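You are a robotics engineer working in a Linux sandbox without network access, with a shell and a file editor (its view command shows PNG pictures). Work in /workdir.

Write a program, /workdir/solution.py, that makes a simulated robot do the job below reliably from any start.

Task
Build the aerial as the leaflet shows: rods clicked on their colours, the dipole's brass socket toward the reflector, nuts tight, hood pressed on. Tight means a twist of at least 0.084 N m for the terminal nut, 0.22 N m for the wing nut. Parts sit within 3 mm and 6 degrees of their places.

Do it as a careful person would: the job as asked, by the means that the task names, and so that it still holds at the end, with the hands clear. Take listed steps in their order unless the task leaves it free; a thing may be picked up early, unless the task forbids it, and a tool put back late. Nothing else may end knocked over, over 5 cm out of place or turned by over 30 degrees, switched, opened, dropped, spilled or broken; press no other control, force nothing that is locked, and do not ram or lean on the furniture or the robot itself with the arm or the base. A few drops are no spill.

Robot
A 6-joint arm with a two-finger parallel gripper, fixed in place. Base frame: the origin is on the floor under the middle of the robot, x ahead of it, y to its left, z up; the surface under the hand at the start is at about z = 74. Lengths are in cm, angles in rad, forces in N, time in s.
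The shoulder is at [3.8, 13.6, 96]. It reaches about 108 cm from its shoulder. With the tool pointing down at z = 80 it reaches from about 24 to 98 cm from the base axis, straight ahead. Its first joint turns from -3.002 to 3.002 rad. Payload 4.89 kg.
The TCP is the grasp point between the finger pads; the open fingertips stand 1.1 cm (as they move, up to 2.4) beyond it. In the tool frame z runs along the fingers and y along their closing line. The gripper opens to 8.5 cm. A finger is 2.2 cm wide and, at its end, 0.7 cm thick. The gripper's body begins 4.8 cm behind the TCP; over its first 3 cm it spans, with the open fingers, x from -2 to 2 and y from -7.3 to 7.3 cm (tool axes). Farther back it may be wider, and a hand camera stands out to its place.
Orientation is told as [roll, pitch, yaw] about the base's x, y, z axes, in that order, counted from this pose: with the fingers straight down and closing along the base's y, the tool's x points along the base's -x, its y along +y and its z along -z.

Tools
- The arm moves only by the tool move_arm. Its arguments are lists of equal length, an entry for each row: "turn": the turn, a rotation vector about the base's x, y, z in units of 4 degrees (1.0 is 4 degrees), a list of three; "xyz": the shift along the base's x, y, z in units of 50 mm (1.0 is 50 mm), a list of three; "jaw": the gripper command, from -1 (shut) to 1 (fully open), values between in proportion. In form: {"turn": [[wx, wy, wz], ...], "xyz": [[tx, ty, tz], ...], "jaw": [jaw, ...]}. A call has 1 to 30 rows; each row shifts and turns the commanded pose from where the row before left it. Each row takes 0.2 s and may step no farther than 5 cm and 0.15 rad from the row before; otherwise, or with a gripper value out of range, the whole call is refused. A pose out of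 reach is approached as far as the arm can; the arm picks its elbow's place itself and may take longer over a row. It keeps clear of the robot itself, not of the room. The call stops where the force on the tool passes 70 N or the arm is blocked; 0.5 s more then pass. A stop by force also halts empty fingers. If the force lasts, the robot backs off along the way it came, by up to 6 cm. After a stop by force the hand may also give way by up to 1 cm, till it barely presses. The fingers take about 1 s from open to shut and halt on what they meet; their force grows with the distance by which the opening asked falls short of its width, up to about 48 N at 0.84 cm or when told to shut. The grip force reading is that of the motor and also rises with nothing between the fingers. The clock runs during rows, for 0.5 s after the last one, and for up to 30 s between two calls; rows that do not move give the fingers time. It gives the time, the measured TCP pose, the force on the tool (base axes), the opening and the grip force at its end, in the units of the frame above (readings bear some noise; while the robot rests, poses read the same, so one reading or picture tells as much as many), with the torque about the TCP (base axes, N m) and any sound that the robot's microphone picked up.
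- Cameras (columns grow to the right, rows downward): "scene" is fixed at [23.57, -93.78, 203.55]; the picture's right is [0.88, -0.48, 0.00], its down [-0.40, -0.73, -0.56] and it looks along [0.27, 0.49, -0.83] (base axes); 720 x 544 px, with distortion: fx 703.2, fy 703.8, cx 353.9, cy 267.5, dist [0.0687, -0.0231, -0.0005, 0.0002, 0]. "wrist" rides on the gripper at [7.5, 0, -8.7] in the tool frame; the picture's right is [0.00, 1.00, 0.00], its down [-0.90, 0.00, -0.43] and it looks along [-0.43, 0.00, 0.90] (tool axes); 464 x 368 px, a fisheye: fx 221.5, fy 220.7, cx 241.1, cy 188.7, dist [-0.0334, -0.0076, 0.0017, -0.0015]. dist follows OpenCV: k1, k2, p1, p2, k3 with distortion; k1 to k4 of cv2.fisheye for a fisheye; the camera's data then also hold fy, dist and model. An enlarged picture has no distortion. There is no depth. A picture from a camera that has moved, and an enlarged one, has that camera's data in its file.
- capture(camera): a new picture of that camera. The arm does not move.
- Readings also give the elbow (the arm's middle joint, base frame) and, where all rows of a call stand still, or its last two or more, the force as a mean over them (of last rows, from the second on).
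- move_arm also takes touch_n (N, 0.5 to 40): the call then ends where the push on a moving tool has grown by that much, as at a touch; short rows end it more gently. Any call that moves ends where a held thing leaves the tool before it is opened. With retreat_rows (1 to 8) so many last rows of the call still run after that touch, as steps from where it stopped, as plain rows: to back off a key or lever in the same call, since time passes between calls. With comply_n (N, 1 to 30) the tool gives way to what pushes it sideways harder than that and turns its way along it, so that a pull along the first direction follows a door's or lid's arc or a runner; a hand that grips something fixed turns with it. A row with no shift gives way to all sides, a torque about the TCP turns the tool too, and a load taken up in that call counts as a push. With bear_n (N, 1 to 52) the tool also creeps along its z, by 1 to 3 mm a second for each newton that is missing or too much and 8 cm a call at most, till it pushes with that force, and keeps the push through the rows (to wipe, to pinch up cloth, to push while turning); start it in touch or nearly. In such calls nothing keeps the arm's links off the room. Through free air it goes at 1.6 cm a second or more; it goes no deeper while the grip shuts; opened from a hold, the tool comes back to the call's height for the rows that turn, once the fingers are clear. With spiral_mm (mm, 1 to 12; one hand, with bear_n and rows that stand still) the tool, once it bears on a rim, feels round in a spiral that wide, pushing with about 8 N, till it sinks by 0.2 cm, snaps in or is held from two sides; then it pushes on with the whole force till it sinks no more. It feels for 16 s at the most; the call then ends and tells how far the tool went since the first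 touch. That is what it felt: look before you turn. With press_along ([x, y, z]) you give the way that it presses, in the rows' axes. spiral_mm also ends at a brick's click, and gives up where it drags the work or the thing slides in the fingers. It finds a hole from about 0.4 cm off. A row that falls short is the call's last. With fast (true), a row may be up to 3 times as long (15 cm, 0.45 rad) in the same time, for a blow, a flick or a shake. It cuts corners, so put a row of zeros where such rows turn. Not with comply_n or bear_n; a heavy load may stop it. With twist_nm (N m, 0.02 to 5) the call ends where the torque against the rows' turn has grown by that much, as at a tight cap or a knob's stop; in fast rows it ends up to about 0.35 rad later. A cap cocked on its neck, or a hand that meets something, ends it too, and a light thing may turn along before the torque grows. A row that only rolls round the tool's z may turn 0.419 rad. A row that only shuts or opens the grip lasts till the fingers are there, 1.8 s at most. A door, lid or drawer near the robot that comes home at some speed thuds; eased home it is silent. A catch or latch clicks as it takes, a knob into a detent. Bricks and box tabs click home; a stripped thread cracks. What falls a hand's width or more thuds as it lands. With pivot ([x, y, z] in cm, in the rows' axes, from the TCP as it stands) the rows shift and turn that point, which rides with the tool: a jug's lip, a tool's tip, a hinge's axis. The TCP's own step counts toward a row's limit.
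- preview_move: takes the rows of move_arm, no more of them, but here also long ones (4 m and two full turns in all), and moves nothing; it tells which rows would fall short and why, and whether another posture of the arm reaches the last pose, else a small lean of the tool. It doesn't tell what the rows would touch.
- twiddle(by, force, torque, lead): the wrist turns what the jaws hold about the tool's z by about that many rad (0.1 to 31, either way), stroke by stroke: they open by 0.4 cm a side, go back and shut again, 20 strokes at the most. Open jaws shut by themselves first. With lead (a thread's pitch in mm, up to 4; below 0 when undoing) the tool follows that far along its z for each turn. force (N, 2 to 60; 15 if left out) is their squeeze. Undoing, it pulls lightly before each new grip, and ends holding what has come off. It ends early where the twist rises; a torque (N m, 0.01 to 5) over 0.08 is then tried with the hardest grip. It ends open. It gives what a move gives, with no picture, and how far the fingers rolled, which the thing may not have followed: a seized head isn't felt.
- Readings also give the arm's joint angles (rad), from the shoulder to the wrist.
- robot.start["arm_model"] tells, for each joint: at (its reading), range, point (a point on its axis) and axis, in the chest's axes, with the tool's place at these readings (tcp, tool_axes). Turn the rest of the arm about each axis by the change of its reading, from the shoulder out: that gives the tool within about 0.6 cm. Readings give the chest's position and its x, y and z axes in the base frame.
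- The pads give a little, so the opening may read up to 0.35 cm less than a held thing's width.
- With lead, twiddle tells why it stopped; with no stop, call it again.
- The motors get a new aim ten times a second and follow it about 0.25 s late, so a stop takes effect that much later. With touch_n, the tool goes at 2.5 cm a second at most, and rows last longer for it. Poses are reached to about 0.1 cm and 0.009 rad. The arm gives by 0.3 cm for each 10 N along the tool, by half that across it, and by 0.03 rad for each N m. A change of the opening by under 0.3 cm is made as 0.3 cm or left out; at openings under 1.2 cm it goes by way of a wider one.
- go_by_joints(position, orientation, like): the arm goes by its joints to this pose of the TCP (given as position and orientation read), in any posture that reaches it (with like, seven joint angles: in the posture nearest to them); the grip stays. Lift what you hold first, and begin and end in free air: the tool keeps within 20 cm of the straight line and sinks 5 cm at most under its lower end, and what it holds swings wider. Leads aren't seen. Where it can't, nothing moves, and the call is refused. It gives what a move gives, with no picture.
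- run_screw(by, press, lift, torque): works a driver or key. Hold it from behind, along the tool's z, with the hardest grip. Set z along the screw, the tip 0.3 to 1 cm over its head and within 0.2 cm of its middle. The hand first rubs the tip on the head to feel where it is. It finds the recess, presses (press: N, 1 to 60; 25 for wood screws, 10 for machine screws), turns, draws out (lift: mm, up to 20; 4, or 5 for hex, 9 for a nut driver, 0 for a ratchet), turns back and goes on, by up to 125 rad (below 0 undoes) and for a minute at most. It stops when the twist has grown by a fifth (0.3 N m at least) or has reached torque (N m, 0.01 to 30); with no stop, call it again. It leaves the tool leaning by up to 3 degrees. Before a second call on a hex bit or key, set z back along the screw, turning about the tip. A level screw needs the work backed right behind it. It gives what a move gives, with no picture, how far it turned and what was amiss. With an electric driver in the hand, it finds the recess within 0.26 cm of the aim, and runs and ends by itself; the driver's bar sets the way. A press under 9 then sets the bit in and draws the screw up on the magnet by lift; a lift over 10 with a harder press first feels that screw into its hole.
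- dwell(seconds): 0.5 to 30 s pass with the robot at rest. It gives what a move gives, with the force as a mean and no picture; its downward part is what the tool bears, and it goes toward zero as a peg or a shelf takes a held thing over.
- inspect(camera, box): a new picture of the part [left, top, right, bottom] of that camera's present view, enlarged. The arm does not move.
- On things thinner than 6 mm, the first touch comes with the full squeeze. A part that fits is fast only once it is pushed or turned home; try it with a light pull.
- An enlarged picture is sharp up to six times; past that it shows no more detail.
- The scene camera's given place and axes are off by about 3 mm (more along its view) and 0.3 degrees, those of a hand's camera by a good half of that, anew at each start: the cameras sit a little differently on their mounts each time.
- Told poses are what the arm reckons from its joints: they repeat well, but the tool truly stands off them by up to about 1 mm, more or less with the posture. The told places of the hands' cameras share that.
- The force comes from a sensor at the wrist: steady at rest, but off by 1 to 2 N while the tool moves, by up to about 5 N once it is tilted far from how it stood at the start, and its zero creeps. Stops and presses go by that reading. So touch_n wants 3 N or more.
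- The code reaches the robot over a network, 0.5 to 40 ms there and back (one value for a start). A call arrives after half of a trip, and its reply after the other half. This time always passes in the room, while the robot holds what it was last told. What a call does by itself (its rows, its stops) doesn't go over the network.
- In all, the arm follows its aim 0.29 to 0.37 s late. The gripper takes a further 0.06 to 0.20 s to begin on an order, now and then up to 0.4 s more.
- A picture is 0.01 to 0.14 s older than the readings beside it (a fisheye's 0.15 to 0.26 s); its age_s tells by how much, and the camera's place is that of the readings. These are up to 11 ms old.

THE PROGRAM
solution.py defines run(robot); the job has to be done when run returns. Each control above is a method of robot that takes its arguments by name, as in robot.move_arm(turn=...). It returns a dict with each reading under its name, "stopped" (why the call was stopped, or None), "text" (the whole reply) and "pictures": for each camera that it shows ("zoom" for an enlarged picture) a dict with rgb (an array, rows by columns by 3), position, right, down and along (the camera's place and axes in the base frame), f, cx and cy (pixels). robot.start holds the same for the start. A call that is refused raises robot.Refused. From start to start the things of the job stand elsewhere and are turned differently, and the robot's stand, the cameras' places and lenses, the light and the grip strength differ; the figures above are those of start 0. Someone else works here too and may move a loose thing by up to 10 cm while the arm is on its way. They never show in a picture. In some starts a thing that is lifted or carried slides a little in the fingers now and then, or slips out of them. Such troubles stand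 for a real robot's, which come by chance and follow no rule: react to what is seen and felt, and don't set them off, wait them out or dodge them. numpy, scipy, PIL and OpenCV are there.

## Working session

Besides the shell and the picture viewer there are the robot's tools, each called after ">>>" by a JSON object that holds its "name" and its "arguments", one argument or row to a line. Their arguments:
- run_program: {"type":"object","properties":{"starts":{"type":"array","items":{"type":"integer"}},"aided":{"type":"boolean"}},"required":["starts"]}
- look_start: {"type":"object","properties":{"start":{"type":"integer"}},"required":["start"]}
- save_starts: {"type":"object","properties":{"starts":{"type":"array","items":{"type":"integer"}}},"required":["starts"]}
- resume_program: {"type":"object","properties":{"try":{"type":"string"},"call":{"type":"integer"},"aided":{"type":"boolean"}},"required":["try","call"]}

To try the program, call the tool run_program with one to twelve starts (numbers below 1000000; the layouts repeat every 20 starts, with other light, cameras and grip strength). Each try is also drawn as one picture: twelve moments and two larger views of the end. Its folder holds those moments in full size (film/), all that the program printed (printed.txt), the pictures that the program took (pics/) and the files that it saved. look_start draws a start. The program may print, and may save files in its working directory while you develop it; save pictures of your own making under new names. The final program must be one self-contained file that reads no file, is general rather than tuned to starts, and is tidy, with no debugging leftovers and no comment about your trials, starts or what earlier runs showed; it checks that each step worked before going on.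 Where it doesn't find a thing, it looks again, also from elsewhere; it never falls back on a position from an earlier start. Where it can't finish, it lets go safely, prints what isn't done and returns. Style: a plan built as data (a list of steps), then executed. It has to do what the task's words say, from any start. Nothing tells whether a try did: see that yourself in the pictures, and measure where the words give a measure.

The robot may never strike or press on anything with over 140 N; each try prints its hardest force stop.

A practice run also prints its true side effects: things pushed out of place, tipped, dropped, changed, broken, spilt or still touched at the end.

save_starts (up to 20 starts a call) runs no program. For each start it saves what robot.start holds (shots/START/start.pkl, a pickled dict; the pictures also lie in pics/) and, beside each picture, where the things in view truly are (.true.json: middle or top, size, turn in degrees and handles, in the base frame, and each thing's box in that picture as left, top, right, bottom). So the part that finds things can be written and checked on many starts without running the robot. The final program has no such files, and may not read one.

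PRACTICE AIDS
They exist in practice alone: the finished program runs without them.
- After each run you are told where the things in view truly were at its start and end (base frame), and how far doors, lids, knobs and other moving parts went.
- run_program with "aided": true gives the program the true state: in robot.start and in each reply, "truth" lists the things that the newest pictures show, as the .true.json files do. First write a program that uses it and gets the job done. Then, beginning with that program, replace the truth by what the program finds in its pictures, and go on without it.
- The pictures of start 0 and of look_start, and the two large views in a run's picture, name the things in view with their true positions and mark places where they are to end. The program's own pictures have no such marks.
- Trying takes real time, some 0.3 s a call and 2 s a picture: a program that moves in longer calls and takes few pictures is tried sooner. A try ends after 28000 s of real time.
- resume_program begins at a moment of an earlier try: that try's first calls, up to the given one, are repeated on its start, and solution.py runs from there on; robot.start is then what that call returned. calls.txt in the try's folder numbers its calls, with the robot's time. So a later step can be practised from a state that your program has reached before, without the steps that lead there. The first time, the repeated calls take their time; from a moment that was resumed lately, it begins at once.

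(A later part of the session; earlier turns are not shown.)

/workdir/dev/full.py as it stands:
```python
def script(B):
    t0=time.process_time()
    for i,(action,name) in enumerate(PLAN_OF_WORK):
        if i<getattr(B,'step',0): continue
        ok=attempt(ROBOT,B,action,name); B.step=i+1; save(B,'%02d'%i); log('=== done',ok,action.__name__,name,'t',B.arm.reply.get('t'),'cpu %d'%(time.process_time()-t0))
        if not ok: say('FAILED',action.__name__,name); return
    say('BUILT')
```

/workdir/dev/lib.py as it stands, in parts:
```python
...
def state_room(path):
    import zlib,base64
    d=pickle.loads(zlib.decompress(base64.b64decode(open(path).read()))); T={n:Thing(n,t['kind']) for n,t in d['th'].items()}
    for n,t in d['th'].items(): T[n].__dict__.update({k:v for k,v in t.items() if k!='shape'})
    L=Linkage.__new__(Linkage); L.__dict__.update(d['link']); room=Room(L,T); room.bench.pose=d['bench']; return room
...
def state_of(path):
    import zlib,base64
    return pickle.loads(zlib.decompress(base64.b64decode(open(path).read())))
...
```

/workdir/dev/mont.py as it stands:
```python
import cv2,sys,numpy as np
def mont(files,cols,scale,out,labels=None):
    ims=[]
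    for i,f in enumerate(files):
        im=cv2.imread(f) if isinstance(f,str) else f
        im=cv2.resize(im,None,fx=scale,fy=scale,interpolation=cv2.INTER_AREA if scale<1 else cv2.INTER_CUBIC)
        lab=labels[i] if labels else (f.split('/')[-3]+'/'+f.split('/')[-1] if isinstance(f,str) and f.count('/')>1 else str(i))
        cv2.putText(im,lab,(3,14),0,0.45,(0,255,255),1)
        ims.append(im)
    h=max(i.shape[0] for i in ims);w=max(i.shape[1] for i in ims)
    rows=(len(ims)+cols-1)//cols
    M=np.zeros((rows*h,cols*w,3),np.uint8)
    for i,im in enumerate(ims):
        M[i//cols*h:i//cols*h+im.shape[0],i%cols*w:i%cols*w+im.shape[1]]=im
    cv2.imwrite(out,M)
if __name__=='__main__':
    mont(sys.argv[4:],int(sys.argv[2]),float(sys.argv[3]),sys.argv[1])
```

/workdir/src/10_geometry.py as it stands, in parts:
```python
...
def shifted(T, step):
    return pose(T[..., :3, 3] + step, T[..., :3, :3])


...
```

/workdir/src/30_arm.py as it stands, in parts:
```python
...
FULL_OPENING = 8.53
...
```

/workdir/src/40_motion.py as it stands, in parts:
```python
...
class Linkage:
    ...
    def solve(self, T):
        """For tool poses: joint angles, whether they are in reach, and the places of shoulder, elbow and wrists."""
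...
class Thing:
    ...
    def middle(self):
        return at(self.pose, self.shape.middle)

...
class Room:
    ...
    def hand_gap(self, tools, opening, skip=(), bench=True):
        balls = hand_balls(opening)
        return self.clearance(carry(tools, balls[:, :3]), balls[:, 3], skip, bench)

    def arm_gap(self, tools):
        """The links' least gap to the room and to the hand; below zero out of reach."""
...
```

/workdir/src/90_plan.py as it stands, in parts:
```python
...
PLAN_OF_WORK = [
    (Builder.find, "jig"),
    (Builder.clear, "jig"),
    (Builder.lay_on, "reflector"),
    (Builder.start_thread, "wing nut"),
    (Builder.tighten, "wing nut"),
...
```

```bash
cd /workdir
grep -v "  gripped \|{'touch_n': 3} 8 " runs/035_start0/log.txt | cut -c1-200 | grep -v "study\|in_hand" | sed -n 1,140p
```

```text
  21 identify missing []
  75 === done True find jig t 89.5 cpu 22
  84 pick dipole w4.20 lean 0/0 hold [-1.72 0.50 1.29] out [0.0 0.0 3.0] to [49.4 -17.1 75.2] tilt 0
 106 pick balun w1.80 lean 0/0 hold [0.25 0.00 2.23] out [0.0 0.0 3.0] to [58.8 22.0 74.0] tilt 0
 127 pick yellow rod w2.52 lean 0/0 hold [0.73 0.00 1.65] out [1.8 0.8 0.6] to [50.2 39.9 75.0] tilt 89
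 149 pick blue rod w2.52 lean 44/45 hold [-0.94 0.00 2.15] out [0.0 0.0 3.0] to [49.9 22.0 75.2] tilt 0
 162 === done True clear jig t 209.6 cpu 31
 171 pick reflector w1.80 lean 0/0 hold [2.52 0.00 2.33] out [0.0 0.0 3.0] to [66.3 12.8 80.0] tilt 0
 181     move_arm {'touch_n': 4} 12 p [68.85 12.87 83.10] F [-0.5 -0.3 -0.6] M [0.04 -0.05 0.01] op 1.8 stopped in row 9: touch 
 183     move_arm {'bear_n': 8, 'spiral_mm': 4} 10 p [68.99 12.92 81.96] F [-8.6 -0.3 11.9] M [0.10 0.33 -0.02] op 1.8  the tool went since the first touch: [0.11, 0.1, -0.15]
 183   brought reflector [0.02 0.05 -0.04]
 186 === done True lay_on reflector t 262.0 cpu 33
 195 pick wing nut w3.70 lean 10/51 hold [-0.19 -0.00 1.91] out [0.0 0.0 3.0] to [50.2 -35.3 74.3] tilt 28
 216 pick wing nut w3.70 lean 0/0 hold [-0.00 0.00 2.25] out [0.0 0.0 3.0] to [66.3 12.8 80.8] tilt 0
 226     move_arm {'touch_n': 4} 8 p [66.29 12.82 84.55] F [0.4 -0.4 0.8] M [0.04 -0.09 0.01] op 3.71 stopped in row 8: touch 
 227   brought wing nut [0.05 -0.04 0.49]
 229     move_arm {'bear_n': 4} 16 p [66.27 12.82 84.50] F [-1.0 -1.2 5.7] M [0.04 -0.06 0.05] op 3.67  
 231 === done True start_thread wing nut t 322.5 cpu 36
 236   stroke wing nut [-0.01 0.09 -0.14] [0.8 0.0 -0.5] []
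 241   stroke wing nut [0.00 -0.01 -0.01] [0.0 -0.3 -0.2] []
 246   stroke wing nut [-0.02 0.00 -0.06] [0.2 -0.3 0.1] []
 251   stroke wing nut [-0.01 -0.02 -0.02] [0.2 -0.6 0.1] []
 256   stroke wing nut [-0.02 0.02 -0.01] [0.5 -0.3 0.4] []
 261   stroke wing nut [-0.01 -0.01 -0.00] [-0.5 -0.8 0.4] []
 266   stroke wing nut [-0.01 0.01 -0.00] [-0.2 -0.3 0.6] []
 271   stroke wing nut [-0.01 0.00 -0.00] [-0.4 -0.6 0.6] []
 276   stroke wing nut [-0.01 0.01 -0.00] [-0.1 -0.1 -0.1] []
 281   stroke wing nut [-0.01 -0.01 0.01] [0.2 0.0 -0.9] []
 286   stroke wing nut [-0.02 0.00 -0.05] [-0.1 -0.4 0.2] []
 291   stroke wing nut [0.01 0.00 0.03] [0.4 0.0 0.5] []
 296     move_arm {'twist_nm': 0.23099999999999998} 10 p [66.27 12.81 83.61] F [0.3 0.0 0.5] M [-0.03 0.03 0.12] op 1.44 stopped in row 4: the torque grew by the amount asked 
 304   stroke wing nut [0.01 0.01 0.01] [-0.4 -1.0 0.9] [0.00 0.01 -0.01 0.02 0.06 0.54 0.75 0.84]
 306 === done True tighten wing nut t 460.1 cpu 36
 315 pick dipole w4.20 lean 0/0 hold [2.58 0.50 1.29] out [0.0 0.0 3.0] to [66.3 5.0 80.0] tilt 0
 325     move_arm {'touch_n': 4} 9 p [68.98 5.01 82.31] F [0.5 -0.3 0.9] M [0.05 0.07 0.03] op 4.21 stopped in row 9: touch 
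 326   brought dipole [0.06 -0.02 0.13]
 332     move_arm {'touch_n': 3} 12 p [66.34 4.95 84.63] F [0.1 -0.3 1.5] M [0.03 -0.03 0.02] op 0.0 stopped in row 12: touch 
 337     move_arm {} 2 p [66.30 4.97 84.50] F [-5.9 -0.1 22.4] M [0.15 0.11 -0.01] op 0.0  heard: snap
 338 === done True click_on dipole t 501.7 cpu 38
 347 pick balun w1.80 lean 0/0 hold [0.00 0.00 2.23] out [0.0 0.0 3.0] to [66.3 5.0 82.0] tilt 0
 357     move_arm {'touch_n': 4} 8 p [66.35 5.02 84.99] F [0.0 -0.7 1.1] M [0.10 -0.01 0.02] op 1.8 stopped in row 8: touch 
 358   brought balun [0.04 -0.03 0.10]
 361 === done True lay_on balun t 529.3 cpu 39
 370 pick first nut w1.32 lean 0/0 hold [0.11 0.00 1.94] out [0.0 0.0 3.0] to [50.5 -32.6 74.6] tilt 89
 392 pick first nut w1.32 lean 54/34 hold [-0.38 0.00 2.41] out [0.0 0.0 3.0] to [49.9 -32.0 74.0] tilt 0
 414 pick first nut w1.32 lean 0/0 hold [-0.00 -0.00 2.39] out [0.0 0.0 3.0] to [64.2 5.0 82.2] tilt 0
 424     move_arm {'touch_n': 4} 7 p [64.23 5.02 85.99] F [0.2 0.6 1.5] M [-0.02 0.00 0.01] op 1.3 stopped in row 6: touch 
 425   brought first nut [-0.02 -0.02 0.60]
 427     move_arm {'bear_n': 4} 16 p [64.17 4.95 85.96] F [-4.6 -1.3 4.0] M [0.02 0.16 0.03] op 1.3  
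 429 === done True start_thread first nut t 615.8 cpu 43
 434   stroke first nut [0.00 0.07 -0.15] [-3.3 0.6 1.7] []
 439   stroke first nut [0.01 0.10 -0.08] [0.7 -0.5 0.6] []
 444   stroke first nut [0.04 0.12 -0.04] [-0.6 3.7 0.6] []
 449   stroke first nut [0.06 0.15 -0.04] [-0.2 3.7 0.6] []
 454   stroke first nut [0.04 0.17 -0.07] [3.2 4.3 0.6] []
 459   stroke first nut [0.02 0.10 -0.04] [1.7 2.2 0.9] []
 464   stroke first nut [0.01 0.10 -0.02] [1.8 2.1 1.1] []
 469   stroke first nut [0.04 0.14 -0.04] [2.0 2.7 0.3] []
 474     move_arm {'twist_nm': 0.077} 12 p [64.20 5.04 85.89] F [1.5 1.1 0.9] M [-0.01 0.07 0.01] op 1.19 stopped in row 8: the torque grew by the amount asked 
 481   stroke first nut [0.04 0.08 -0.03] [0.0 -0.9 0.5] [0.02 0.06 0.10 0.10 0.13 0.14 0.15]
 483 === done True tighten first nut t 725.5 cpu 43
 492 pick second nut w1.32 lean 49/40 hold [0.29 0.00 2.38] out [0.0 0.0 3.0] to [49.9 -32.0 74.0] tilt 0
 514 pick second nut w1.32 lean 0/0 hold [-0.00 -0.00 2.39] out [0.0 0.0 3.0] to [68.4 5.0 82.2] tilt 0
 524     move_arm {'touch_n': 4} 7 p [68.38 5.04 86.00] F [0.1 -0.6 0.8] M [0.09 0.00 0.01] op 1.3 stopped in row 6: touch 
 525   brought second nut [-0.02 -0.03 0.60]
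 527     move_arm {'bear_n': 4} 16 p [68.35 5.02 85.97] F [-1.7 -2.6 3.4] M [0.04 0.03 0.02] op 1.3  
 529 === done True start_thread second nut t 788.9 cpu 45
 534   stroke second nut [0.02 -0.03 -0.10] [-0.6 -3.5 0.7] []
 539   stroke second nut [0.02 -0.04 -0.00] [3.0 -1.2 0.5] []
 544   stroke second nut [0.03 0.00 -0.02] [3.3 -1.9 0.6] []
 549   stroke second nut [0.02 -0.04 -0.05] [3.5 -1.7 0.7] []
 554   stroke second nut [0.01 -0.06 -0.01] [2.7 -1.4 0.8] []
 559   stroke second nut [-0.01 -0.08 -0.05] [1.7 -3.8 0.3] []
 564   stroke second nut [0.01 -0.06 -0.04] [2.6 -0.9 0.6] []
 569   stroke second nut [-0.01 -0.05 -0.05] [2.5 -1.9 0.2] []
 574     move_arm {'twist_nm': 0.077} 12 p [68.43 5.02 85.86] F [-0.1 -0.6 0.5] M [0.04 -0.03 -0.08] op 1.19 stopped in row 7: the torque grew by the amount asked 
 577   stroke second nut [0.10 -0.01 -0.04] [-0.4 -1.3 0.4] [0.13 0.17 0.18]
 579 === done True tighten second nut t 890.0 cpu 45
 588 pick hood w4.20 lean 10/0 hold [0.00 0.00 1.92] out [0.0 0.0 3.0] to [66.3 5.0 81.6] tilt 0
 598     move_arm {'touch_n': 4} 14 p [66.39 4.98 85.42] F [0.6 -0.3 0.6] M [0.04 0.08 0.01] op 4.21 stopped in row 14: touch 
 600     move_arm {'bear_n': 8, 'spiral_mm': 4} 10 p [66.29 4.97 85.07] F [1.4 -0.1 1.0] M [0.00 -0.02 -0.07] op 4.21 stopped in row 10: it sank and bears again, or is held from two sides the tool wen
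 601   brought hood [0.01 -0.01 0.12]
 607     move_arm {'touch_n': 3} 13 p [66.29 4.93 87.05] F [0.5 0.0 1.6] M [-0.02 0.05 0.02] op 0.0 stopped in row 8: touch 
 612     move_arm {} 2 p [66.30 4.95 86.87] F [-1.6 -0.7 18.8] M [0.07 0.16 0.01] op 0.0  heard: snap
 613 === done True click_on hood t 944.0 cpu 47
 622 pick red rod w2.52 lean 0/0 hold [-0.73 -0.00 1.65] out [0.0 0.0 3.0] to [61.4 49.1 75.0] tilt 89
 643 pick red rod w2.52 lean 44/45 hold [-0.94 -0.00 2.15] out [0.0 0.0 3.0] to [61.7 49.0 75.2] tilt 0
 665 pick red rod w2.00 lean 0/0 hold [0.00 0.00 2.52] out [0.0 0.0 3.0] to [66.3 -1.5 80.0] tilt 0
 675     move_arm {'touch_n': 4} 11 p [66.43 -1.43 84.81] F [-0.9 -0.3 0.4] M [0.06 -0.11 0.02] op 2.02 stopped in row 3: touch 
 677     move_arm {'bear_n': 8, 'spiral_mm': 4} 10 p [66.09 -1.75 83.82] F [-0.4 0.0 2.1] M [0.01 -0.05 0.01] op 2.02 stopped in row 10: it sank and bears again, or is held from two sides the tool wen
 678 SETBACK the red rod does not go onto its seat op [2.02, 2.02, 2.02, 2.02]
 681     move_arm {'touch_n': 3} 20 p [50.13 -11.15 78.63] F [-0.6 0.1 1.6] M [0.04 -0.08 0.05] op 2.02 stopped in row 12: touch 
 692 pick red rod w2.00 lean 0/0 hold [0.00 0.00 2.62] out [0.0 0.0 3.0] to [66.3 -1.5 80.0] tilt 0
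 702     move_arm {'touch_n': 4} 9 p [66.38 -1.44 83.16] F [0.3 -0.6 0.7] M [0.07 0.04 0.02] op 2.02 stopped in row 9: touch 
 703   brought red rod [-0.02 0.03 0.20]
 709     move_arm {'touch_n': 3} 13 p [66.27 -1.50 84.31] F [0.2 -0.4 2.0] M [0.05 0.00 0.01] op 0.0 stopped in row 7: touch 
 714     move_arm {} 2 p [66.25 -1.52 84.20] F [-6.9 0.3 22.1] M [0.11 0.07 0.02] op 0.0  heard: snap
 715 === done True click_on red rod t 1094.1 cpu 54
 724 pick orange rod w2.52 lean 39/50 hold [-0.95 0.00 2.31] out [0.0 0.0 3.0] to [61.7 49.0 75.2] tilt 0
 746 pick orange rod w2.00 lean 0/0 hold [0.00 0.00 2.52] out [0.0 0.0 3.0] to [66.3 -7.0 80.0] tilt 0
 756     move_arm {'touch_n': 4} 9 p [66.24 -6.99 83.89] F [-0.3 -0.3 -0.5] M [0.05 0.06 0.01] op 2.02 stopped in row 5: touch 
 758     move_arm {'bear_n': 8, 'spiral_mm': 4} 10 p [66.15 -6.95 83.04] F [0.0 -0.5 1.3] M [0.07 -0.01 0.03] op 2.02 stopped in row 10: it sank and bears again, or is held from two sides the tool wen
 759   brought orange rod [-0.15 0.04 0.27]
 765     move_arm {'touch_n': 3} 13 p [66.27 -7.02 84.35] F [0.3 0.1 1.3] M [-0.01 0.02 0.02] op 0.0 stopped in row 7: touch 
 772     move_arm {} 2 p [66.30 -7.04 84.20] F [-5.7 2.4 30.5] M [0.09 0.40 -0.02] op 0.0  heard: snap
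 773 === done True click_on orange rod t 1177.0 cpu 57
 782 pick yellow rod w2.52 lean 44/45 hold [0.94 0.00 2.15] out [0.0 0.0 3.0] to [49.9 43.0 75.2] tilt 0
 804 pick yellow rod w2.00 lean 0/0 hold [-0.00 -0.00 2.52] out [0.0 0.0 3.0] to [66.3 -12.5 80.0] tilt 0
 814     move_arm {'touch_n': 4} 9 p [66.37 -12.52 84.10] F [0.0 -0.1 0.4] M [0.00 0.00 0.03] op 2.02 stopped in row 5: touch 
 816     move_arm {'bear_n': 8, 'spiral_mm': 4} 10 p [66.27 -12.49 83.16] F [0.4 0.1 2.3] M [-0.01 0.05 0.03] op 2.02 stopped in row 10: it sank and bears again, or is held from two sides the tool wen
 817   brought yellow rod [-0.10 -0.00 0.27]
 823     move_arm {'touch_n': 3} 12 p [66.28 -12.53 84.33] F [-0.1 -0.2 1.2] M [0.02 -0.05 0.05] op 0.0 stopped in row 7: touch 
 828     move_arm {} 2 p [66.29 -12.51 84.19] F [-6.0 2.6 22.4] M [0.11 0.10 0.04] op 0.0  heard: snap
 829 === done True click_on yellow rod t 1252.7 cpu 60
 838 pick green rod w2.52 lean 44/45 hold [-0.94 0.00 2.15] out [0.0 0.0 3.0] to [55.8 43.0 75.2] tilt 0
 860 pick green rod w2.00 lean 0/0 hold [-0.00 -0.00 2.52] out [0.0 0.0 3.0] to [66.3 -18.0 80.0] tilt 0
 870     move_arm {'touch_n': 4} 9 p [66.35 -18.05 84.19] F [0.4 -0.8 0.3] M [0.09 0.06 0.03] op 2.02 stopped in row 3: touch 
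 872     move_arm {'bear_n': 8, 'spiral_mm': 4} 10 p [66.06 -17.71 83.39] F [0.0 -0.7 1.4] M [0.11 -0.04 0.02] op 2.02 stopped in row 10: it sank and bears again, or is held from two sides the tool we
 873 SETBACK the green rod does not go onto its seat op [2.02, 2.02, 2.02, 2.02]
 876     move_arm {'touch_n': 3} 20 p [49.99 -26.05 78.19] F [-0.3 -0.4 1.0] M [0.06 -0.04 0.03] op 2.02 stopped in row 13: touch 
 887 pick green rod w2.00 lean 0/0 hold [-0.00 -0.00 2.52] out [0.0 0.0 3.0] to [66.3 -18.0 80.0] tilt 0
 897     move_arm {'touch_n': 4} 9 p [66.38 -18.02 83.32] F [0.7 -0.1 1.1] M [0.08 0.05 0.01] op 2.02 stopped in row 9: touch 
 898   brought green rod [0.01 0.00 0.49]
 904     move_arm {'touch_n': 3} 12 p [66.31 -18.00 84.34] F [0.4 -0.4 1.2] M [0.05 0.04 0.02] op 0.0 stopped in row 7: touch 
 910     move_arm {} 2 p [66.34 -18.00 84.20] F [-7.2 3.4 26.3] M [0.15 0.08 0.02] op 0.0  heard: snap
 911 === done True click_on green rod t 1369.5 cpu 65
 920 pick blue rod w2.00 lean 0/0 hold [0.00 0.00 2.52] out [0.0 0.0 3.0] to [66.3 -23.5 80.0] tilt 0
 930     move_arm {'touch_n': 4} 9 p [66.30 -23.51 84.01] F [-2.6 0.5 2.0] M [0.06 0.15 -0.01] op 2.02 stopped in row 5: touch 
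 932     move_arm {'bear_n': 8, 'spiral_mm': 4} 10 p [66.22 -23.43 83.13] F [0.5 -0.8 2.1] M [0.10 0.06 0.00] op 2.02 stopped in row 10: it sank and bears again, or is held from two sides the tool wen
 933   brought blue rod [-0.13 0.06 0.35]
 939     move_arm {'touch_n': 3} 13 p [66.30 -23.53 84.35] F [0.1 -0.5 1.2] M [0.07 0.00 0.02] op 0.0 stopped in row 8: touch 
 945     move_arm {} 2 p [66.29 -23.58 84.19] F [-4.5 3.6 25.0] M [0.09 0.25 0.00] op 0.0  heard: snap
 946 === done True click_on blue rod t 1416.9 cpu 66
 947 === done True withdraw jig t 1418.6 cpu 66
 947 BUILT
```

View /workdir/runs/035_start0/film.png

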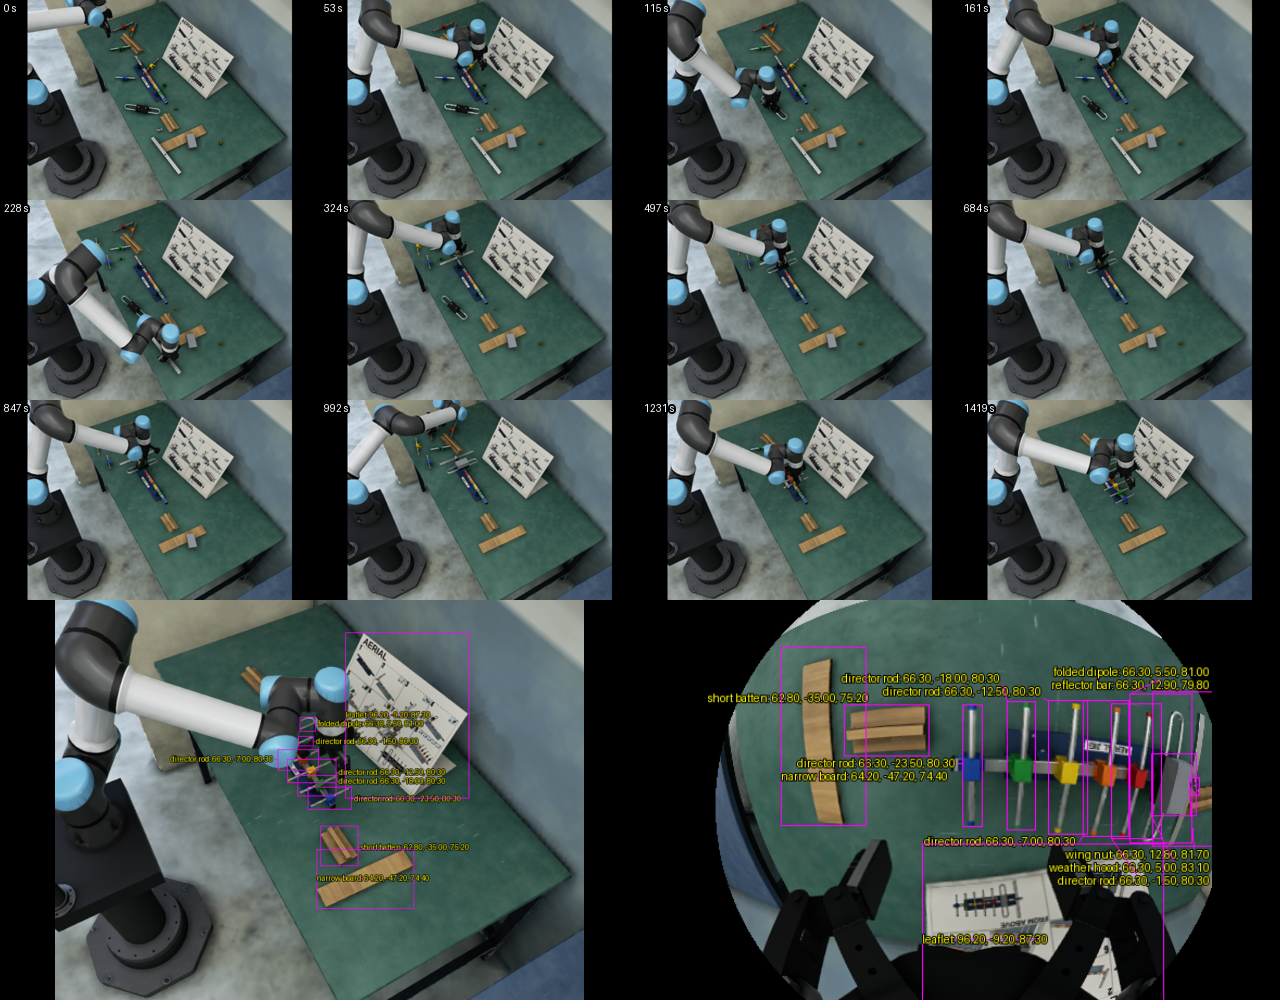

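```bash
cd /workdir; grep "in_hand\|study.*rod" runs/035_start0/log.txt | cut -c1-170 | tail -42
```

```text
  92   in_hand dipole near [-0.05 0.02 -0.00][0.0 -0.0 0.0] 0.35 far [-0.07 0.02 -0.05][0.0 -1.3 -0.0] 0.39 ERR [0.06 -0.03 -0.02] tilt 0/0
 114   in_hand balun near [-0.02 -0.08 0.00][0.0 -0.1 -0.0] 0.39 far [-0.18 -0.07 0.24][-0.0 -1.4 0.0] 0.52 ERR [0.06 -0.08 -0.18] tilt 2/0
 127 study yellow rod True [73.6 6.1 75.1] tilt 89 lift 0.09 ERR [-0.03 -0.02 0.09] tilt 90/90
 135   in_hand yellow rod near [0.07 -0.08 0.00][0.0 0.0 -0.0] 0.55 far [0.05 -0.08 0.08][-0.0 2.5 -0.0] 0.60 ERR [-0.09 -0.06 0.26] tilt 90/92
 149 study blue rod True [53.7 5.4 75.1] tilt 89 lift 0.09 ERR [-0.00 0.03 0.09] tilt 90/90
 157   in_hand blue rod near [-0.03 -0.09 -0.00][0.0 0.0 -0.0] 0.60 far [-0.06 -0.09 0.03][0.0 0.3 -0.0] 0.66 ERR [-0.07 -0.08 0.03] tilt 0/0
 179   in_hand reflector near [-0.00 -0.09 -0.00][-0.0 0.0 0.0] 0.54 far [0.12 -0.08 -0.03][-0.0 1.0 0.0] 0.69 ERR [-0.12 -0.04 0.04] tilt 1/1
 203   in_hand wing nut near [-0.19 -0.02 -0.00][-0.0 0.0 0.0] 0.51 far [-0.17 -0.02 -0.03][-0.0 -0.3 0.0] 0.53 ERR [0.11 -0.07 -0.14] tilt 28/28
 224   in_hand wing nut near [0.03 -0.08 0.00][0.0 -0.0 -0.0] 0.42 far [-0.05 -0.08 0.13][0.0 0.1 -0.0] 0.54 ERR [0.07 -0.03 -0.19] tilt 0/0
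 323   in_hand dipole near [0.04 -0.08 0.00][0.0 -0.0 0.0] 0.54 far [0.05 -0.08 -0.00][0.0 -0.1 0.0] 0.56 ERR [-0.07 -0.04 -0.03] tilt 0/1
 355   in_hand balun near [-0.03 -0.08 -0.00][-0.0 0.0 -0.0] 0.48 far [-0.05 -0.08 0.06][-0.0 -0.0 -0.0] 0.39 ERR [-0.02 -0.01 0.04] tilt 0/0
 378   in_hand first nut near [-0.01 -0.00 -0.00][-0.0 0.0 -0.0] 0.04 far [-0.58 -0.04 -0.38][-0.0 -3.7 -0.0] 0.53 ERR [0.60 -0.52 -1.35] tilt 94/99
 400   in_hand first nut near [0.06 -0.04 0.00][-0.0 0.0 0.0] 0.68 far [0.02 -0.04 0.07][-0.0 0.6 -0.0] 0.88 ERR [-0.02 0.04 -0.02] tilt 1/1
 422   in_hand first nut near [0.02 -0.08 0.00][0.0 -0.0 0.0] 0.63 far [0.05 -0.07 -0.04][0.0 -0.4 0.0] 0.65 ERR [-0.04 -0.00 0.09] tilt 0/0
 500   in_hand second nut near [-0.20 -0.02 -0.00][0.0 0.0 0.0] 0.53 far [-0.05 -0.02 -0.19][-0.0 2.5 -0.0] 0.69 ERR [0.08 -0.05 0.19] tilt 2/0
 522   in_hand second nut near [-0.01 -0.11 -0.00][0.0 -0.0 0.0] 0.69 far [0.00 -0.11 -0.02][0.0 -0.3 -0.0] 0.71 ERR [0.01 -0.06 0.02] tilt 0/0
 596   in_hand hood near [0.03 -0.04 0.00][0.0 -0.0 -0.0] 0.61 far [0.05 -0.05 -0.02][0.0 -1.2 -0.0] 0.71 ERR [-0.02 -0.04 -0.04] tilt 0/1
 622 study red rod True [72.9 49.0 75.1] tilt 89 lift 0.12 ERR [-0.08 -0.04 0.12] tilt 90/90
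 630   in_hand red rod near [-0.03 -0.09 0.00][-0.0 -0.0 0.0] 0.39 far [-0.20 -0.08 0.23][-0.0 -1.8 0.0] 0.50 ERR [0.03 -0.06 -0.14] tilt 88/90
 643 study red rod True [61.6 49.0 75.1] tilt 89 lift 0.10 ERR [-0.07 -0.07 0.10] tilt 90/90
 651   in_hand red rod near [0.01 -0.11 0.00][0.0 0.0 -0.0] 0.68 far [-0.01 -0.11 0.04][0.0 0.8 -0.0] 0.69 ERR [-0.17 -0.02 -0.03] tilt 0/1
 665 study red rod True [61.8 49.0 75.6] tilt 0 lift 0.11 ERR [-0.07 -0.01 0.12] tilt 0/0
 673   in_hand red rod near [-0.02 -0.07 -0.00][0.0 0.0 0.0] 0.23 far [0.58 -0.14 -0.01][-0.0 9.7 0.0] 0.41 ERR [-0.70 -0.08 0.71] tilt 10/1
 692 study red rod True [50.2 -11.4 75.6] tilt 0 lift 0.07 ERR [-0.00 0.04 0.07] tilt 0/0
 700   in_hand red rod near [0.10 -0.07 0.00][0.0 0.0 0.0] 0.39 far [0.28 -0.16 -0.09][-0.0 4.5 0.0] 0.42 ERR [-0.08 0.03 0.04] tilt 0/0
 724 study orange rod True [77.2 43.5 75.1] tilt 89 lift 0.08 ERR [-0.01 -0.07 0.09] tilt 90/90
 732   in_hand orange rod near [0.05 -0.12 0.00][0.0 -0.0 -0.0] 0.63 far [0.01 -0.11 0.05][0.0 -1.0 -0.0] 0.62 ERR [-0.15 -0.03 0.05] tilt 0/1
 746 study orange rod True [61.8 49.0 75.6] tilt 0 lift 0.13 ERR [-0.05 -0.08 0.13] tilt 0/0
 754   in_hand orange rod near [0.05 -0.03 0.00][0.0 -0.0 -0.0] 0.44 far [0.13 -0.00 -0.07][0.0 5.4 0.0] 0.46 ERR [-0.18 0.00 0.16] tilt 0/0
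 782 study yellow rod True [49.9 40.0 75.1] tilt 89 lift 0.06 ERR [-0.10 -0.09 0.06] tilt 90/90
 790   in_hand yellow rod near [-0.06 -0.08 -0.00][0.0 0.1 -0.0] 0.46 far [0.02 -0.07 -0.12][0.0 1.6 -0.0] 0.52 ERR [0.01 -0.08 -0.01] tilt 0/1
 804 study yellow rod True [49.9 43.0 75.6] tilt 0 lift 0.10 ERR [-0.10 -0.06 0.11] tilt 0/0
 812   in_hand yellow rod near [0.03 -0.04 0.00][0.0 -0.0 -0.0] 0.39 far [0.21 -0.13 -0.18][-0.0 6.5 0.0] 0.44 ERR [-0.10 -0.01 0.12] tilt 0/1
 838 study green rod True [62.2 30.6 75.2] tilt 89 lift 0.15 ERR [-0.07 -0.02 0.15] tilt 90/90
 846   in_hand green rod near [-0.03 -0.11 -0.00][0.0 0.1 0.0] 0.62 far [-0.09 -0.11 0.07][0.0 0.5 -0.0] 0.70 ERR [-0.06 -0.11 0.05] tilt 0/0
 860 study green rod True [55.8 43.1 75.6] tilt 0 lift 0.10 ERR [-0.05 -0.04 0.10] tilt 0/0
 868   in_hand green rod near [0.03 -0.01 -0.00][0.0 0.0 0.0] 0.35 far [0.19 -0.01 -0.16][0.0 5.4 0.0] 0.50 ERR [-0.27 0.01 0.23] tilt 6/0
 887 study green rod True [50.1 -26.4 75.6] tilt 0 lift 0.09 ERR [0.02 0.06 0.09] tilt 0/0
 895   in_hand green rod near [0.07 -0.02 0.00][0.0 0.0 0.0] 0.38 far [0.20 -0.03 -0.04][0.0 3.9 0.0] 0.45 ERR [-0.05 0.07 0.09] tilt 0/0
 920 study blue rod True [50.0 22.1 75.5] tilt 0 lift 0.04 ERR [-0.04 -0.04 0.04] tilt 0/0
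 928   in_hand blue rod near [0.07 -0.03 0.00][0.0 -0.0 -0.0] 0.44 far [-0.03 -0.05 0.14][0.0 3.2 0.0] 0.48 ERR [-0.17 0.01 0.21] tilt 0/0
```

```bash
cd /workdir; grep -v "  gripped \|{'touch_n': 3} 8 " runs/035_start41/log.txt | cut -c1-190 | sed -n '8,62p'; echo; grep -v "  gripped \|{'touch_n': 3} 8 " runs/035_start47/log.txt | cut -c1-190 | head -22
```

```text
  93   in_hand red rod near [0.13 0.05 0.00][0.0 -0.0 0.0] 0.62 far [0.06 0.05 0.18][0.0 2.0 -0.0] 0.62 ERR [-0.05 0.04 -0.00] tilt 0/1
 107 study yellow rod True [36.5 18.7 75.0] tilt 89 lift -0.01 ERR [0.08 0.13 -0.01] tilt 90/90
 107 pick yellow rod w2.52 lean 54/34 hold [-1.21 -0.00 2.09] out [0.0 0.0 3.0] to [50.8 -1.5 75.2] tilt 0
 115   in_hand yellow rod near [-0.01 0.01 0.00][0.0 0.1 -0.0] 0.64 far [0.01 0.01 -0.02][0.0 1.6 -0.0] 0.74 ERR [0.03 0.01 0.01] tilt 0/1
 129 study blue rod True [24.8 32.5 74.9] tilt 89 lift -0.06 ERR [0.09 0.09 -0.06] tilt 90/90
 129 pick blue rod w2.52 lean 64/24 hold [-1.28 -0.00 1.79] out [0.0 0.0 3.0] to [20.9 66.1 75.2] tilt 0
 137   in_hand blue rod near [-0.03 0.10 -0.00][-0.0 0.0 0.0] 0.55 far [-0.03 0.10 -0.01][-0.0 2.3 0.0] 0.61 ERR [0.08 0.17 -0.01] tilt 0/1
 142 === done True clear jig t 192.3 cpu 28
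 151 study reflector True [56.5 22.9 75.1] tilt 33 lift -0.20 ERR [0.32 0.34 0.14] tilt 33/0
 151 pick reflector w1.80 lean 33/0 hold [10.08 0.00 2.53] out [0.0 0.0 3.0] to [30.8 41.9 79.8] tilt 0
 159   in_hand reflector near [-0.00 0.01 -0.00][0.0 -0.0 0.0] 0.56 far [-0.13 0.00 0.05][0.0 -1.8 0.0] 0.55 ERR [-0.34 0.14 -0.08] tilt 0/34
 161     move_arm {'touch_n': 4} 12 p [37.91 48.97 84.08] F [-0.5 -0.6 1.6] M [-0.02 0.07 -0.01] op 0.81 stopped in row 2: the held thing left the tool 
 162 SETBACK the reflector slipped out of the fingers op [None, 1.92, 0.81, 0.96]
 183 identify missing ['reflector']
 204 identify missing ['reflector']
 225 identify missing ['reflector']
 246 identify missing ['reflector']
 267 identify missing ['reflector']
 288 identify missing ['reflector']
 288 SETBACK the reflector is not to be found op [8.51, None, 8.51, None]
 309 identify missing ['reflector']
 330 identify missing ['reflector']
 351 identify missing ['reflector']
 372 identify missing ['reflector']
 393 identify missing ['reflector']
 414 identify missing []
 423 study reflector True [36.9 46.4 78.6] tilt 87 lift -0.05 ERR [0.06 0.07 -0.13] tilt 88/89
 423 pick reflector w0.80 lean 13/5 hold [3.38 -0.60 1.62] out [0.0 0.0 3.0] to [61.3 34.4 74.9] tilt 89
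 431   in_hand reflector near [0.05 0.21 0.00][0.0 -0.0 0.0] 0.60 far [0.18 0.21 0.01][0.0 -1.1 0.0] 0.64 ERR [0.17 0.08 -0.06] tilt 90/91
 445 study reflector True [60.9 34.2 74.8] tilt 89 lift -0.09 ERR [0.13 0.13 -0.08] tilt 90/90
 445 pick reflector w0.80 lean 0/0 hold [3.37 -0.60 1.99] out [0.0 0.0 3.0] to [61.3 34.4 74.9] tilt 89
 453   in_hand reflector near [0.02 0.13 0.00][0.0 -0.0 -0.0] 0.72 far [0.00 0.13 0.00][0.0 -1.4 -0.0] 0.77 ERR [0.10 0.13 -0.04] tilt 90/90
 466 study reflector True [61.1 34.2 74.8] tilt 89 lift -0.08 ERR [0.12 0.07 -0.07] tilt 90/90
 466 pick reflector w0.80 lean 0/0 hold [3.37 -0.60 1.99] out [0.0 0.0 3.0] to [61.3 34.4 74.9] tilt 89
 474   in_hand reflector near [0.03 0.15 0.00][0.0 -0.0 -0.0] 0.75 far [0.03 0.15 -0.03][0.0 -1.4 -0.0] 0.82 ERR [0.05 0.10 -0.07] tilt 90/90
 488 study reflector True [61.3 34.4 74.8] tilt 70 lift -0.41 ERR [0.24 0.26 -0.11] tilt 71/90
 488 pick reflector w0.80 lean 19/0 hold [3.37 -0.60 1.99] out [0.0 0.0 3.0] to [61.3 34.4 74.9] tilt 89
 496   in_hand reflector near [-0.08 0.17 -0.00][0.0 0.0 -0.0] 0.49 far [-0.04 0.16 -0.17][0.0 -0.6 -0.0] 0.60 ERR [0.19 0.08 -0.38] tilt 90/91
 510 study reflector True [61.0 34.3 74.8] tilt 89 lift -0.13 ERR [0.13 0.12 -0.13] tilt 90/90
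 510 pick reflector w0.80 lean 0/0 hold [3.37 -0.60 1.99] out [0.0 0.0 3.0] to [61.3 34.4 74.9] tilt 89
 518   in_hand reflector near [0.05 0.16 0.00][0.0 -0.0 -0.0] 0.65 far [0.06 0.16 -0.05][0.0 -1.6 -0.0] 0.77 ERR [0.09 0.11 -0.08] tilt 90/90
 531 study reflector True [61.1 34.2 74.8] tilt 89 lift -0.08 ERR [0.05 0.09 -0.08] tilt 90/90
 531 pick reflector w0.80 lean 0/0 hold [3.37 -0.60 1.99] out [0.0 0.0 3.0] to [61.3 34.4 74.9] tilt 89
 539   in_hand reflector near [0.01 0.16 -0.00][0.0 -0.0 -0.0] 0.70 far [0.01 0.16 -0.04][0.0 -1.6 -0.0] 0.77 ERR [0.07 0.09 -0.08] tilt 90/90
 543 SETBACK the reflector won't stand up op [0.81, 0.81, 1.89, 1.89]
 552 study reflector True [61.1 34.2 75.0] tilt 70 lift -0.24 ERR [0.23 0.24 0.08] tilt 71/90
 552 pick reflector w0.80 lean 19/0 hold [3.37 -0.60 1.99] out [0.0 0.0 3.0] to [61.3 34.4 74.9] tilt 89
 560   in_hand reflector near [-0.03 0.17 -0.00][0.0 0.0 0.0] 0.66 far [-0.01 0.17 -0.03][0.0 1.6 0.0] 0.71 ERR [0.17 0.11 -0.14] tilt 90/93
 574 study reflector True [61.2 34.4 74.8] tilt 78 lift -0.34 ERR [0.18 0.18 -0.14] tilt 78/90
 574 pick reflector w0.80 lean 11/0 hold [3.37 -0.60 1.99] out [0.0 0.0 3.0] to [61.3 34.4 74.9] tilt 89
 582   in_hand reflector near [-0.06 0.17 -0.00][0.0 0.0 -0.0] 0.52 far [-0.02 0.16 -0.18][0.0 -0.4 0.0] 0.62 ERR [0.16 0.02 -0.33] tilt 90/91
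 595 study reflector True [61.1 34.4 75.1] tilt 61 lift -0.24 ERR [0.14 0.19 0.23] tilt 62/90
 595 pick reflector w0.80 lean 28/4 hold [3.38 -0.60 2.22] out [0.0 0.0 3.0] to [61.3 34.4 74.9] tilt 89
 603   in_hand reflector near [-0.02 0.16 0.00][0.0 0.0 -0.0] 0.65 far [0.00 0.17 0.13][0.0 3.5 -0.0] 0.75 ERR [0.15 0.10 0.15] tilt 90/93
 617 study reflector True [61.1 34.2 74.8] tilt 89 lift -0.10 ERR [0.10 0.11 -0.09] tilt 90/90

  21 identify missing []
  57 study wing nut True [94.2 -4.4 74.6] tilt 90 lift -0.09 ERR [0.06 0.18 -0.13] tilt 90/90
  66 study first nut True [92.1 -7.8 74.6] tilt 89 lift 0.01 ERR [0.00 0.16 0.04] tilt 89/90
  75 study second nut True [62.1 -3.2 74.7] tilt 89 lift 0.05 ERR [-0.03 0.18 0.08] tilt 89/90
  75 === done True find jig t 88.7 cpu 24
  84 study red rod True [46.1 28.6 75.1] tilt 89 lift 0.09 ERR [-0.04 0.16 0.10] tilt 90/90
  84 pick red rod w2.52 lean 44/45 hold [-0.94 0.00 2.15] out [-1.1 -1.0 2.6] to [24.6 43.0 75.2] tilt 0
  92   in_hand red rod near [-0.12 0.12 -0.00][-0.0 0.1 0.0] 0.65 far [-0.12 0.12 -0.01][-0.0 1.3 0.0] 0.75 ERR [-0.03 0.16 -0.00] tilt 0/0
 106 study yellow rod True [54.8 44.9 75.0] tilt 90 lift 0.04 ERR [-0.07 0.13 0.04] tilt 90/90
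 106 pick yellow rod w2.52 lean 45/45 hold [-0.94 -0.00 2.15] out [0.0 0.0 3.0] to [54.4 9.1 75.2] tilt 0
 114   in_hand yellow rod near [-0.10 0.15 -0.00][-0.0 0.0 0.0] 0.71 far [-0.01 0.15 -0.13][-0.0 0.6 0.0] 0.74 ERR [0.03 0.13 0.03] tilt 0/1
 119 SETBACK there is no free way op [2.55, 2.55, 3.67, 3.67]
 119 SETBACK there is no free way op [2.55, 2.55, 3.67, 3.67]
 119 SETBACK there is no free way op [2.55, 2.55, 3.67, 3.67]
 119 SETBACK there is no free way op [2.55, 2.55, 3.67, 3.67]
 119 SETBACK there is no free way op [2.55, 2.55, 3.67, 3.67]
 119 SETBACK there is no free way op [2.55, 2.55, 3.67, 3.67]
 119 SETBACK there is no free way op [2.55, 2.55, 3.67, 3.67]
 119 SETBACK there is no free way op [2.55, 2.55, 3.67, 3.67]
 119 === done False clear jig t 152.1 cpu 28
 119 FAILED clear jig
```

```bash
cd /workdir; grep -v "  gripped \|stroke" runs/035_start44/log.txt | cut -c1-190 | sed -n '8,70p' | grep -v "rod\|hood\|balun"; echo; sed -n '/^ 370/,/^ 392/p' runs/035_start0/log.txt | cut -c1-190
```

```text
  94     move_arm {'touch_n': 3} 8 p [71.45 -29.07 76.92] F [0.5 0.5 2.3] M [-0.08 0.07 0.00] op 1.19  
 105 study first nut True [63.7 -14.6 74.7] tilt 89 lift 0.08 ERR [0.00 0.03 0.10] tilt 90/90
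 105 pick first nut w1.32 lean 0/0 hold [0.00 0.00 1.94] out [0.0 0.0 3.0] to [39.5 -38.6 74.6] tilt 89
 113   in_hand first nut near [0.08 0.00 0.00][-0.0 0.0 -0.0] 0.80 far [0.07 0.00 0.02][0.0 0.3 -0.0] 0.86 ERR [-0.06 0.03 0.06] tilt 90/90
 115     move_arm {'touch_n': 3} 8 p [38.98 -38.12 76.67] F [0.1 -0.3 -0.2] M [0.02 0.00 0.00] op 1.29 stopped in row 8: touch 
 137     move_arm {'touch_n': 3} 8 p [71.54 -14.21 77.49] F [0.2 0.1 0.8] M [-0.04 0.01 0.00] op 4.2 stopped in row 8: touch 
 159     move_arm {'touch_n': 3} 8 p [39.66 31.10 76.78] F [1.0 -0.4 1.0] M [0.03 0.15 0.00] op 2.55 stopped in row 8: touch 
 181     move_arm {'touch_n': 3} 8 p [69.76 32.60 76.53] F [0.7 0.1 0.9] M [-0.09 0.02 0.04] op 2.55 stopped in row 8: touch 
 184 === done True clear jig t 232.1 cpu 30
 194 study reflector True [40.0 -60.1 75.3] tilt 25 lift 0.04 ERR [0.20 0.13 0.35] tilt 26/0
 194 pick reflector w1.80 lean 25/0 hold [2.52 0.00 2.33] out [0.0 0.0 3.0] to [56.2 7.9 80.0] tilt 0
 202   in_hand reflector near [-0.00 0.08 -0.00][0.0 0.0 0.0] 0.36 far [-0.19 0.21 0.26][0.0 -1.7 0.0] 0.57 ERR [0.01 0.42 -0.04] tilt 2/19
 204     move_arm {'touch_n': 4} 12 p [58.65 7.64 84.55] F [0.5 0.1 -0.4] M [0.04 0.04 0.00] op 1.96 stopped in row 4: touch 
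 206     move_arm {'bear_n': 8, 'spiral_mm': 4} 10 p [58.76 6.61 83.43] F [0.4 -0.1 1.0] M [-0.01 -0.01 -0.01] op 1.78 stopped in row 10: it sank and bears again, or is held from two sides t
 207 SETBACK the reflector does not go onto its seat op [1.96, 1.96, 1.78, 1.78]
 210     move_arm {'touch_n': 3} 20 p [73.90 40.45 78.25] F [0.2 -0.3 -0.6] M [0.02 0.00 -0.01] op 1.78 stopped in row 12: touch 
 221 study reflector True [71.3 39.8 75.1] tilt 0 lift 0.07 ERR [-0.03 0.08 0.07] tilt 0/0
 221 pick reflector w1.80 lean 0/0 hold [-2.52 0.00 2.33] out [0.0 0.0 3.0] to [56.2 7.9 80.0] tilt 0
 229   in_hand reflector near [-0.02 0.07 -0.00][0.0 0.0 0.0] 0.59 far [-0.02 0.07 0.01][0.0 1.1 0.0] 0.68 ERR [-0.02 0.13 0.06] tilt 0/1
 231     move_arm {'touch_n': 4} 12 p [53.73 7.84 83.19] F [0.3 0.0 -1.0] M [-0.01 0.05 0.00] op 1.78 stopped in row 9: touch 
 233     move_arm {'bear_n': 8, 'spiral_mm': 4} 10 p [53.65 7.97 82.14] F [-13.6 -5.0 8.7] M [-0.15 0.24 -0.01] op 1.78  the tool went since the first touch: [-0.07, 0.13, -0.03]
 233   brought reflector [-0.06 0.11 -0.05]
 236 === done True lay_on reflector t 340.6 cpu 34
 245 study wing nut True [40.4 -24.5 74.7] tilt 90 lift 0.03 ERR [-0.07 0.10 -0.00] tilt 90/90
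 245 pick wing nut w3.70 lean 10/51 hold [0.00 -0.00 1.91] out [0.0 0.0 3.0] to [38.8 -28.6 74.3] tilt 28
 253   in_hand wing nut near [-0.03 -0.09 -0.00][0.0 0.0 -0.0] 0.66 far [-0.02 -0.09 -0.02][-0.0 -0.2 0.0] 0.64 ERR [-0.05 0.03 -0.04] tilt 29/29
 254     move_arm {} 1 p [38.53 -27.47 78.06] F [0.9 0.2 0.2] M [-0.05 0.08 -0.03] op 3.71  out of reach, approached as far as the arm can: row 1 (row 1: the arm would meet the robot's body;
 255     move_arm {'touch_n': 3} 16 p [38.53 -27.47 78.06] F [0.6 0.1 0.3] M [-0.03 0.07 0.00] op 3.71  
 266 study wing nut False [40.1 -32.3 74.6] tilt 119 lift 0.00 ERR [-0.05 0.07 -0.02] tilt 120/120
 275 study wing nut True [40.2 -32.3 74.6] tilt 120 lift 0.03 ERR [-0.01 0.10 -0.00] tilt 120/120
 275 pick wing nut w3.70 lean 50/41 hold [-0.29 -0.00 2.30] out [0.0 0.0 3.0] to [38.8 -28.6 74.3] tilt 28
 283   in_hand wing nut near [-0.04 -0.05 -0.00][0.0 -0.0 -0.0] 0.64 far [-0.00 -0.10 -0.06][-0.0 -0.3 0.0] 0.68 ERR [0.05 -0.09 -0.10] tilt 29/28
 285     move_arm {'touch_n': 3} 8 p [38.46 -27.19 76.52] F [0.2 0.3 0.3] M [-0.07 0.02 0.06] op 3.71 stopped in row 8: touch 
 297 study wing nut True [38.7 -28.3 74.8] tilt 0 lift 0.01 ERR [0.02 0.02 -0.05] tilt 0/0
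 297 pick wing nut w3.70 lean 0/0 hold [-0.00 0.00 2.25] out [0.0 0.0 3.0] to [56.2 7.9 80.8] tilt 0
 305   in_hand wing nut near [-0.02 -0.02 -0.00][-0.0 0.0 0.0] 0.20 far [-0.10 0.16 -0.09][-0.0 3.2 0.0] 0.43 ERR [0.10 0.10 -0.08] tilt 3/5
 307     move_arm {'touch_n': 4} 8 p [56.03 7.70 84.75] F [1.0 -0.1 -0.3] M [0.09 -0.09 0.03] op 3.67 stopped in row 5: touch 
 309     move_arm {'bear_n': 8, 'spiral_mm': 4} 10 p [56.16 7.89 84.35] F [-2.4 1.1 8.3] M [-0.36 -0.12 0.01] op 3.67  the tool went since the first touch: [0.09, 0.14, -0.14]
 309   brought wing nut [0.16 0.07 0.52]
 311     move_arm {'bear_n': 4} 16 p [56.28 7.93 84.10] F [4.3 3.9 4.7] M [0.17 0.18 0.06] op 3.67  
 313 === done True start_thread wing nut t 451.7 cpu 38
 373     move_arm {'twist_nm': 0.23099999999999998} 10 p [56.22 7.87 83.62] F [-0.1 -1.2 1.0] M [0.10 0.05 0.10] op 1.78 stopped in row 10: the torque grew by the amount asked 
 381 === done True tighten wing nut t 576.2 cpu 38
 390 study dipole True [56.1 -60.0 76.1] tilt 0 lift 0.01 ERR [-0.04 0.10 0.04] tilt 0/0
 390 pick dipole w4.20 lean 0/0 hold [-2.58 0.50 1.29] out [0.0 0.0 3.0] to [56.3 0.1 80.0] tilt 0
 399   in_hand dipole near [0.07 0.08 0.00][0.0 -0.0 -0.0] 0.42 far [0.25 0.03 -0.19][0.0 1.0 -0.0] 0.47 ERR [0.05 0.12 -0.03] tilt 0/0
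 401     move_arm {'touch_n': 4} 9 p [53.80 -0.04 83.25] F [0.5 -0.5 -1.2] M [0.07 0.09 -0.01] op 4.2 stopped in row 6: touch 
 403     move_arm {'bear_n': 8, 'spiral_mm': 4} 10 p [53.86 0.00 82.31] F [-0.6 0.4 1.1] M [-0.03 -0.02 0.01] op 4.2 stopped in row 10: it sank and bears again, or is held from two sides the
 404   brought dipole [0.17 -0.02 0.09]
 410     move_arm {'touch_n': 3} 12 p [56.27 0.07 84.66] F [0.5 -0.5 0.7] M [0.06 0.08 0.01] op 0.0 stopped in row 12: touch 
 418     move_arm {} 2 p [56.23 0.09 84.52] F [-8.9 3.3 38.9] M [0.09 0.39 0.00] op 0.0  heard: snap
 419 === done True click_on dipole t 634.9 cpu 42

 370 study first nut True [70.7 -29.0 74.7] tilt 89 lift 0.03 ERR [0.04 0.02 0.05] tilt 90/90
 370 pick first nut w1.32 lean 0/0 hold [0.11 0.00 1.94] out [0.0 0.0 3.0] to [50.5 -32.6 74.6] tilt 89
 376   gripped 1.3
 378   in_hand first nut near [-0.01 -0.00 -0.00][-0.0 0.0 -0.0] 0.04 far [-0.58 -0.04 -0.38][-0.0 -3.7 -0.0] 0.53 ERR [0.60 -0.52 -1.35] tilt 94/99
 380     move_arm {'touch_n': 3} 8 p [49.66 -31.68 76.49] F [0.8 -0.7 1.2] M [0.07 0.08 0.02] op 1.15 stopped in row 7: touch 
 392 study first nut True [49.7 -31.2 74.7] tilt 89 lift 0.02 ERR [0.06 -0.03 0.05] tilt 90/90
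```

```bash
cd /workdir; cat > dev/t19.py <<'E'
exec(open('/workdir/dev/lib.py').read())
p='runs/035_start47/state_01.txt'; d=state_of(p); room=state_room(p); a=d['a']; A=a['aim']
np.set_printoptions(precision=2,suppress=True)
print(A,a['jaw'],a['opening'],room.linkage.solve(A)[:2])
lifts=shifted(A,np.array([0,2,4,7,11])[:,None]*Z); print(room.hand_gap(lifts,FULL_OPENING),room.arm_gap(lifts),room.linkage.solve(lifts)[0])
for n,t in room.things.items(): print(n,t.middle())
E
timeout 100 python3 dev/t19.py
```

```text
[[-0.68 -0.26  0.68 49.87]
 [-0.18  0.97  0.18  7.78]
 [-0.71  0.   -0.71 78.95]
 [ 0.    0.    0.    1.  ]] 1.0 3.67 (array([-0.39,  0.76,  2.72,  4.15,  1.13, -0.49]), np.False_)
[3. 3. 3. 3. 3.] [-9. -9. -9. -9. -9.] [[-0.39  0.76  2.72  4.15  1.13 -0.49]
 [-0.39  0.65  2.74  4.06  1.13 -0.49]
 [-0.39  0.53  2.75  3.95  1.13 -0.49]
 [-0.39  0.35  2.75  3.77  1.13 -0.49]
 [-0.39  0.11  2.73  3.51  1.13 -0.49]]
jig [57.36 29.45 77.88]
leaflet [76.96 50.73 87.31]
board [87.62 -1.52 74.39]
long batten [35.87 54.4  75.18]
short batten [76.26  5.67 75.18]
dipole [94.85 14.81 76.04]
red rod [24.65 43.03 75.5 ]
orange rod [16.74 62.74 75.09]
yellow rod [54.37  9.12 75.5 ]
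green rod [43.08 62.05 75.06]
blue rod [37.22 36.31 75.12]
reflector [60.42 21.84 75.57]
hood [69.34 -6.99 75.37]
balun [ 77.79 -11.5   75.1 ]
first nut [92.1  -7.84 74.64]
second nut [62.07 -3.22 74.68]
wing nut [94.16 -4.42 74.57]
```

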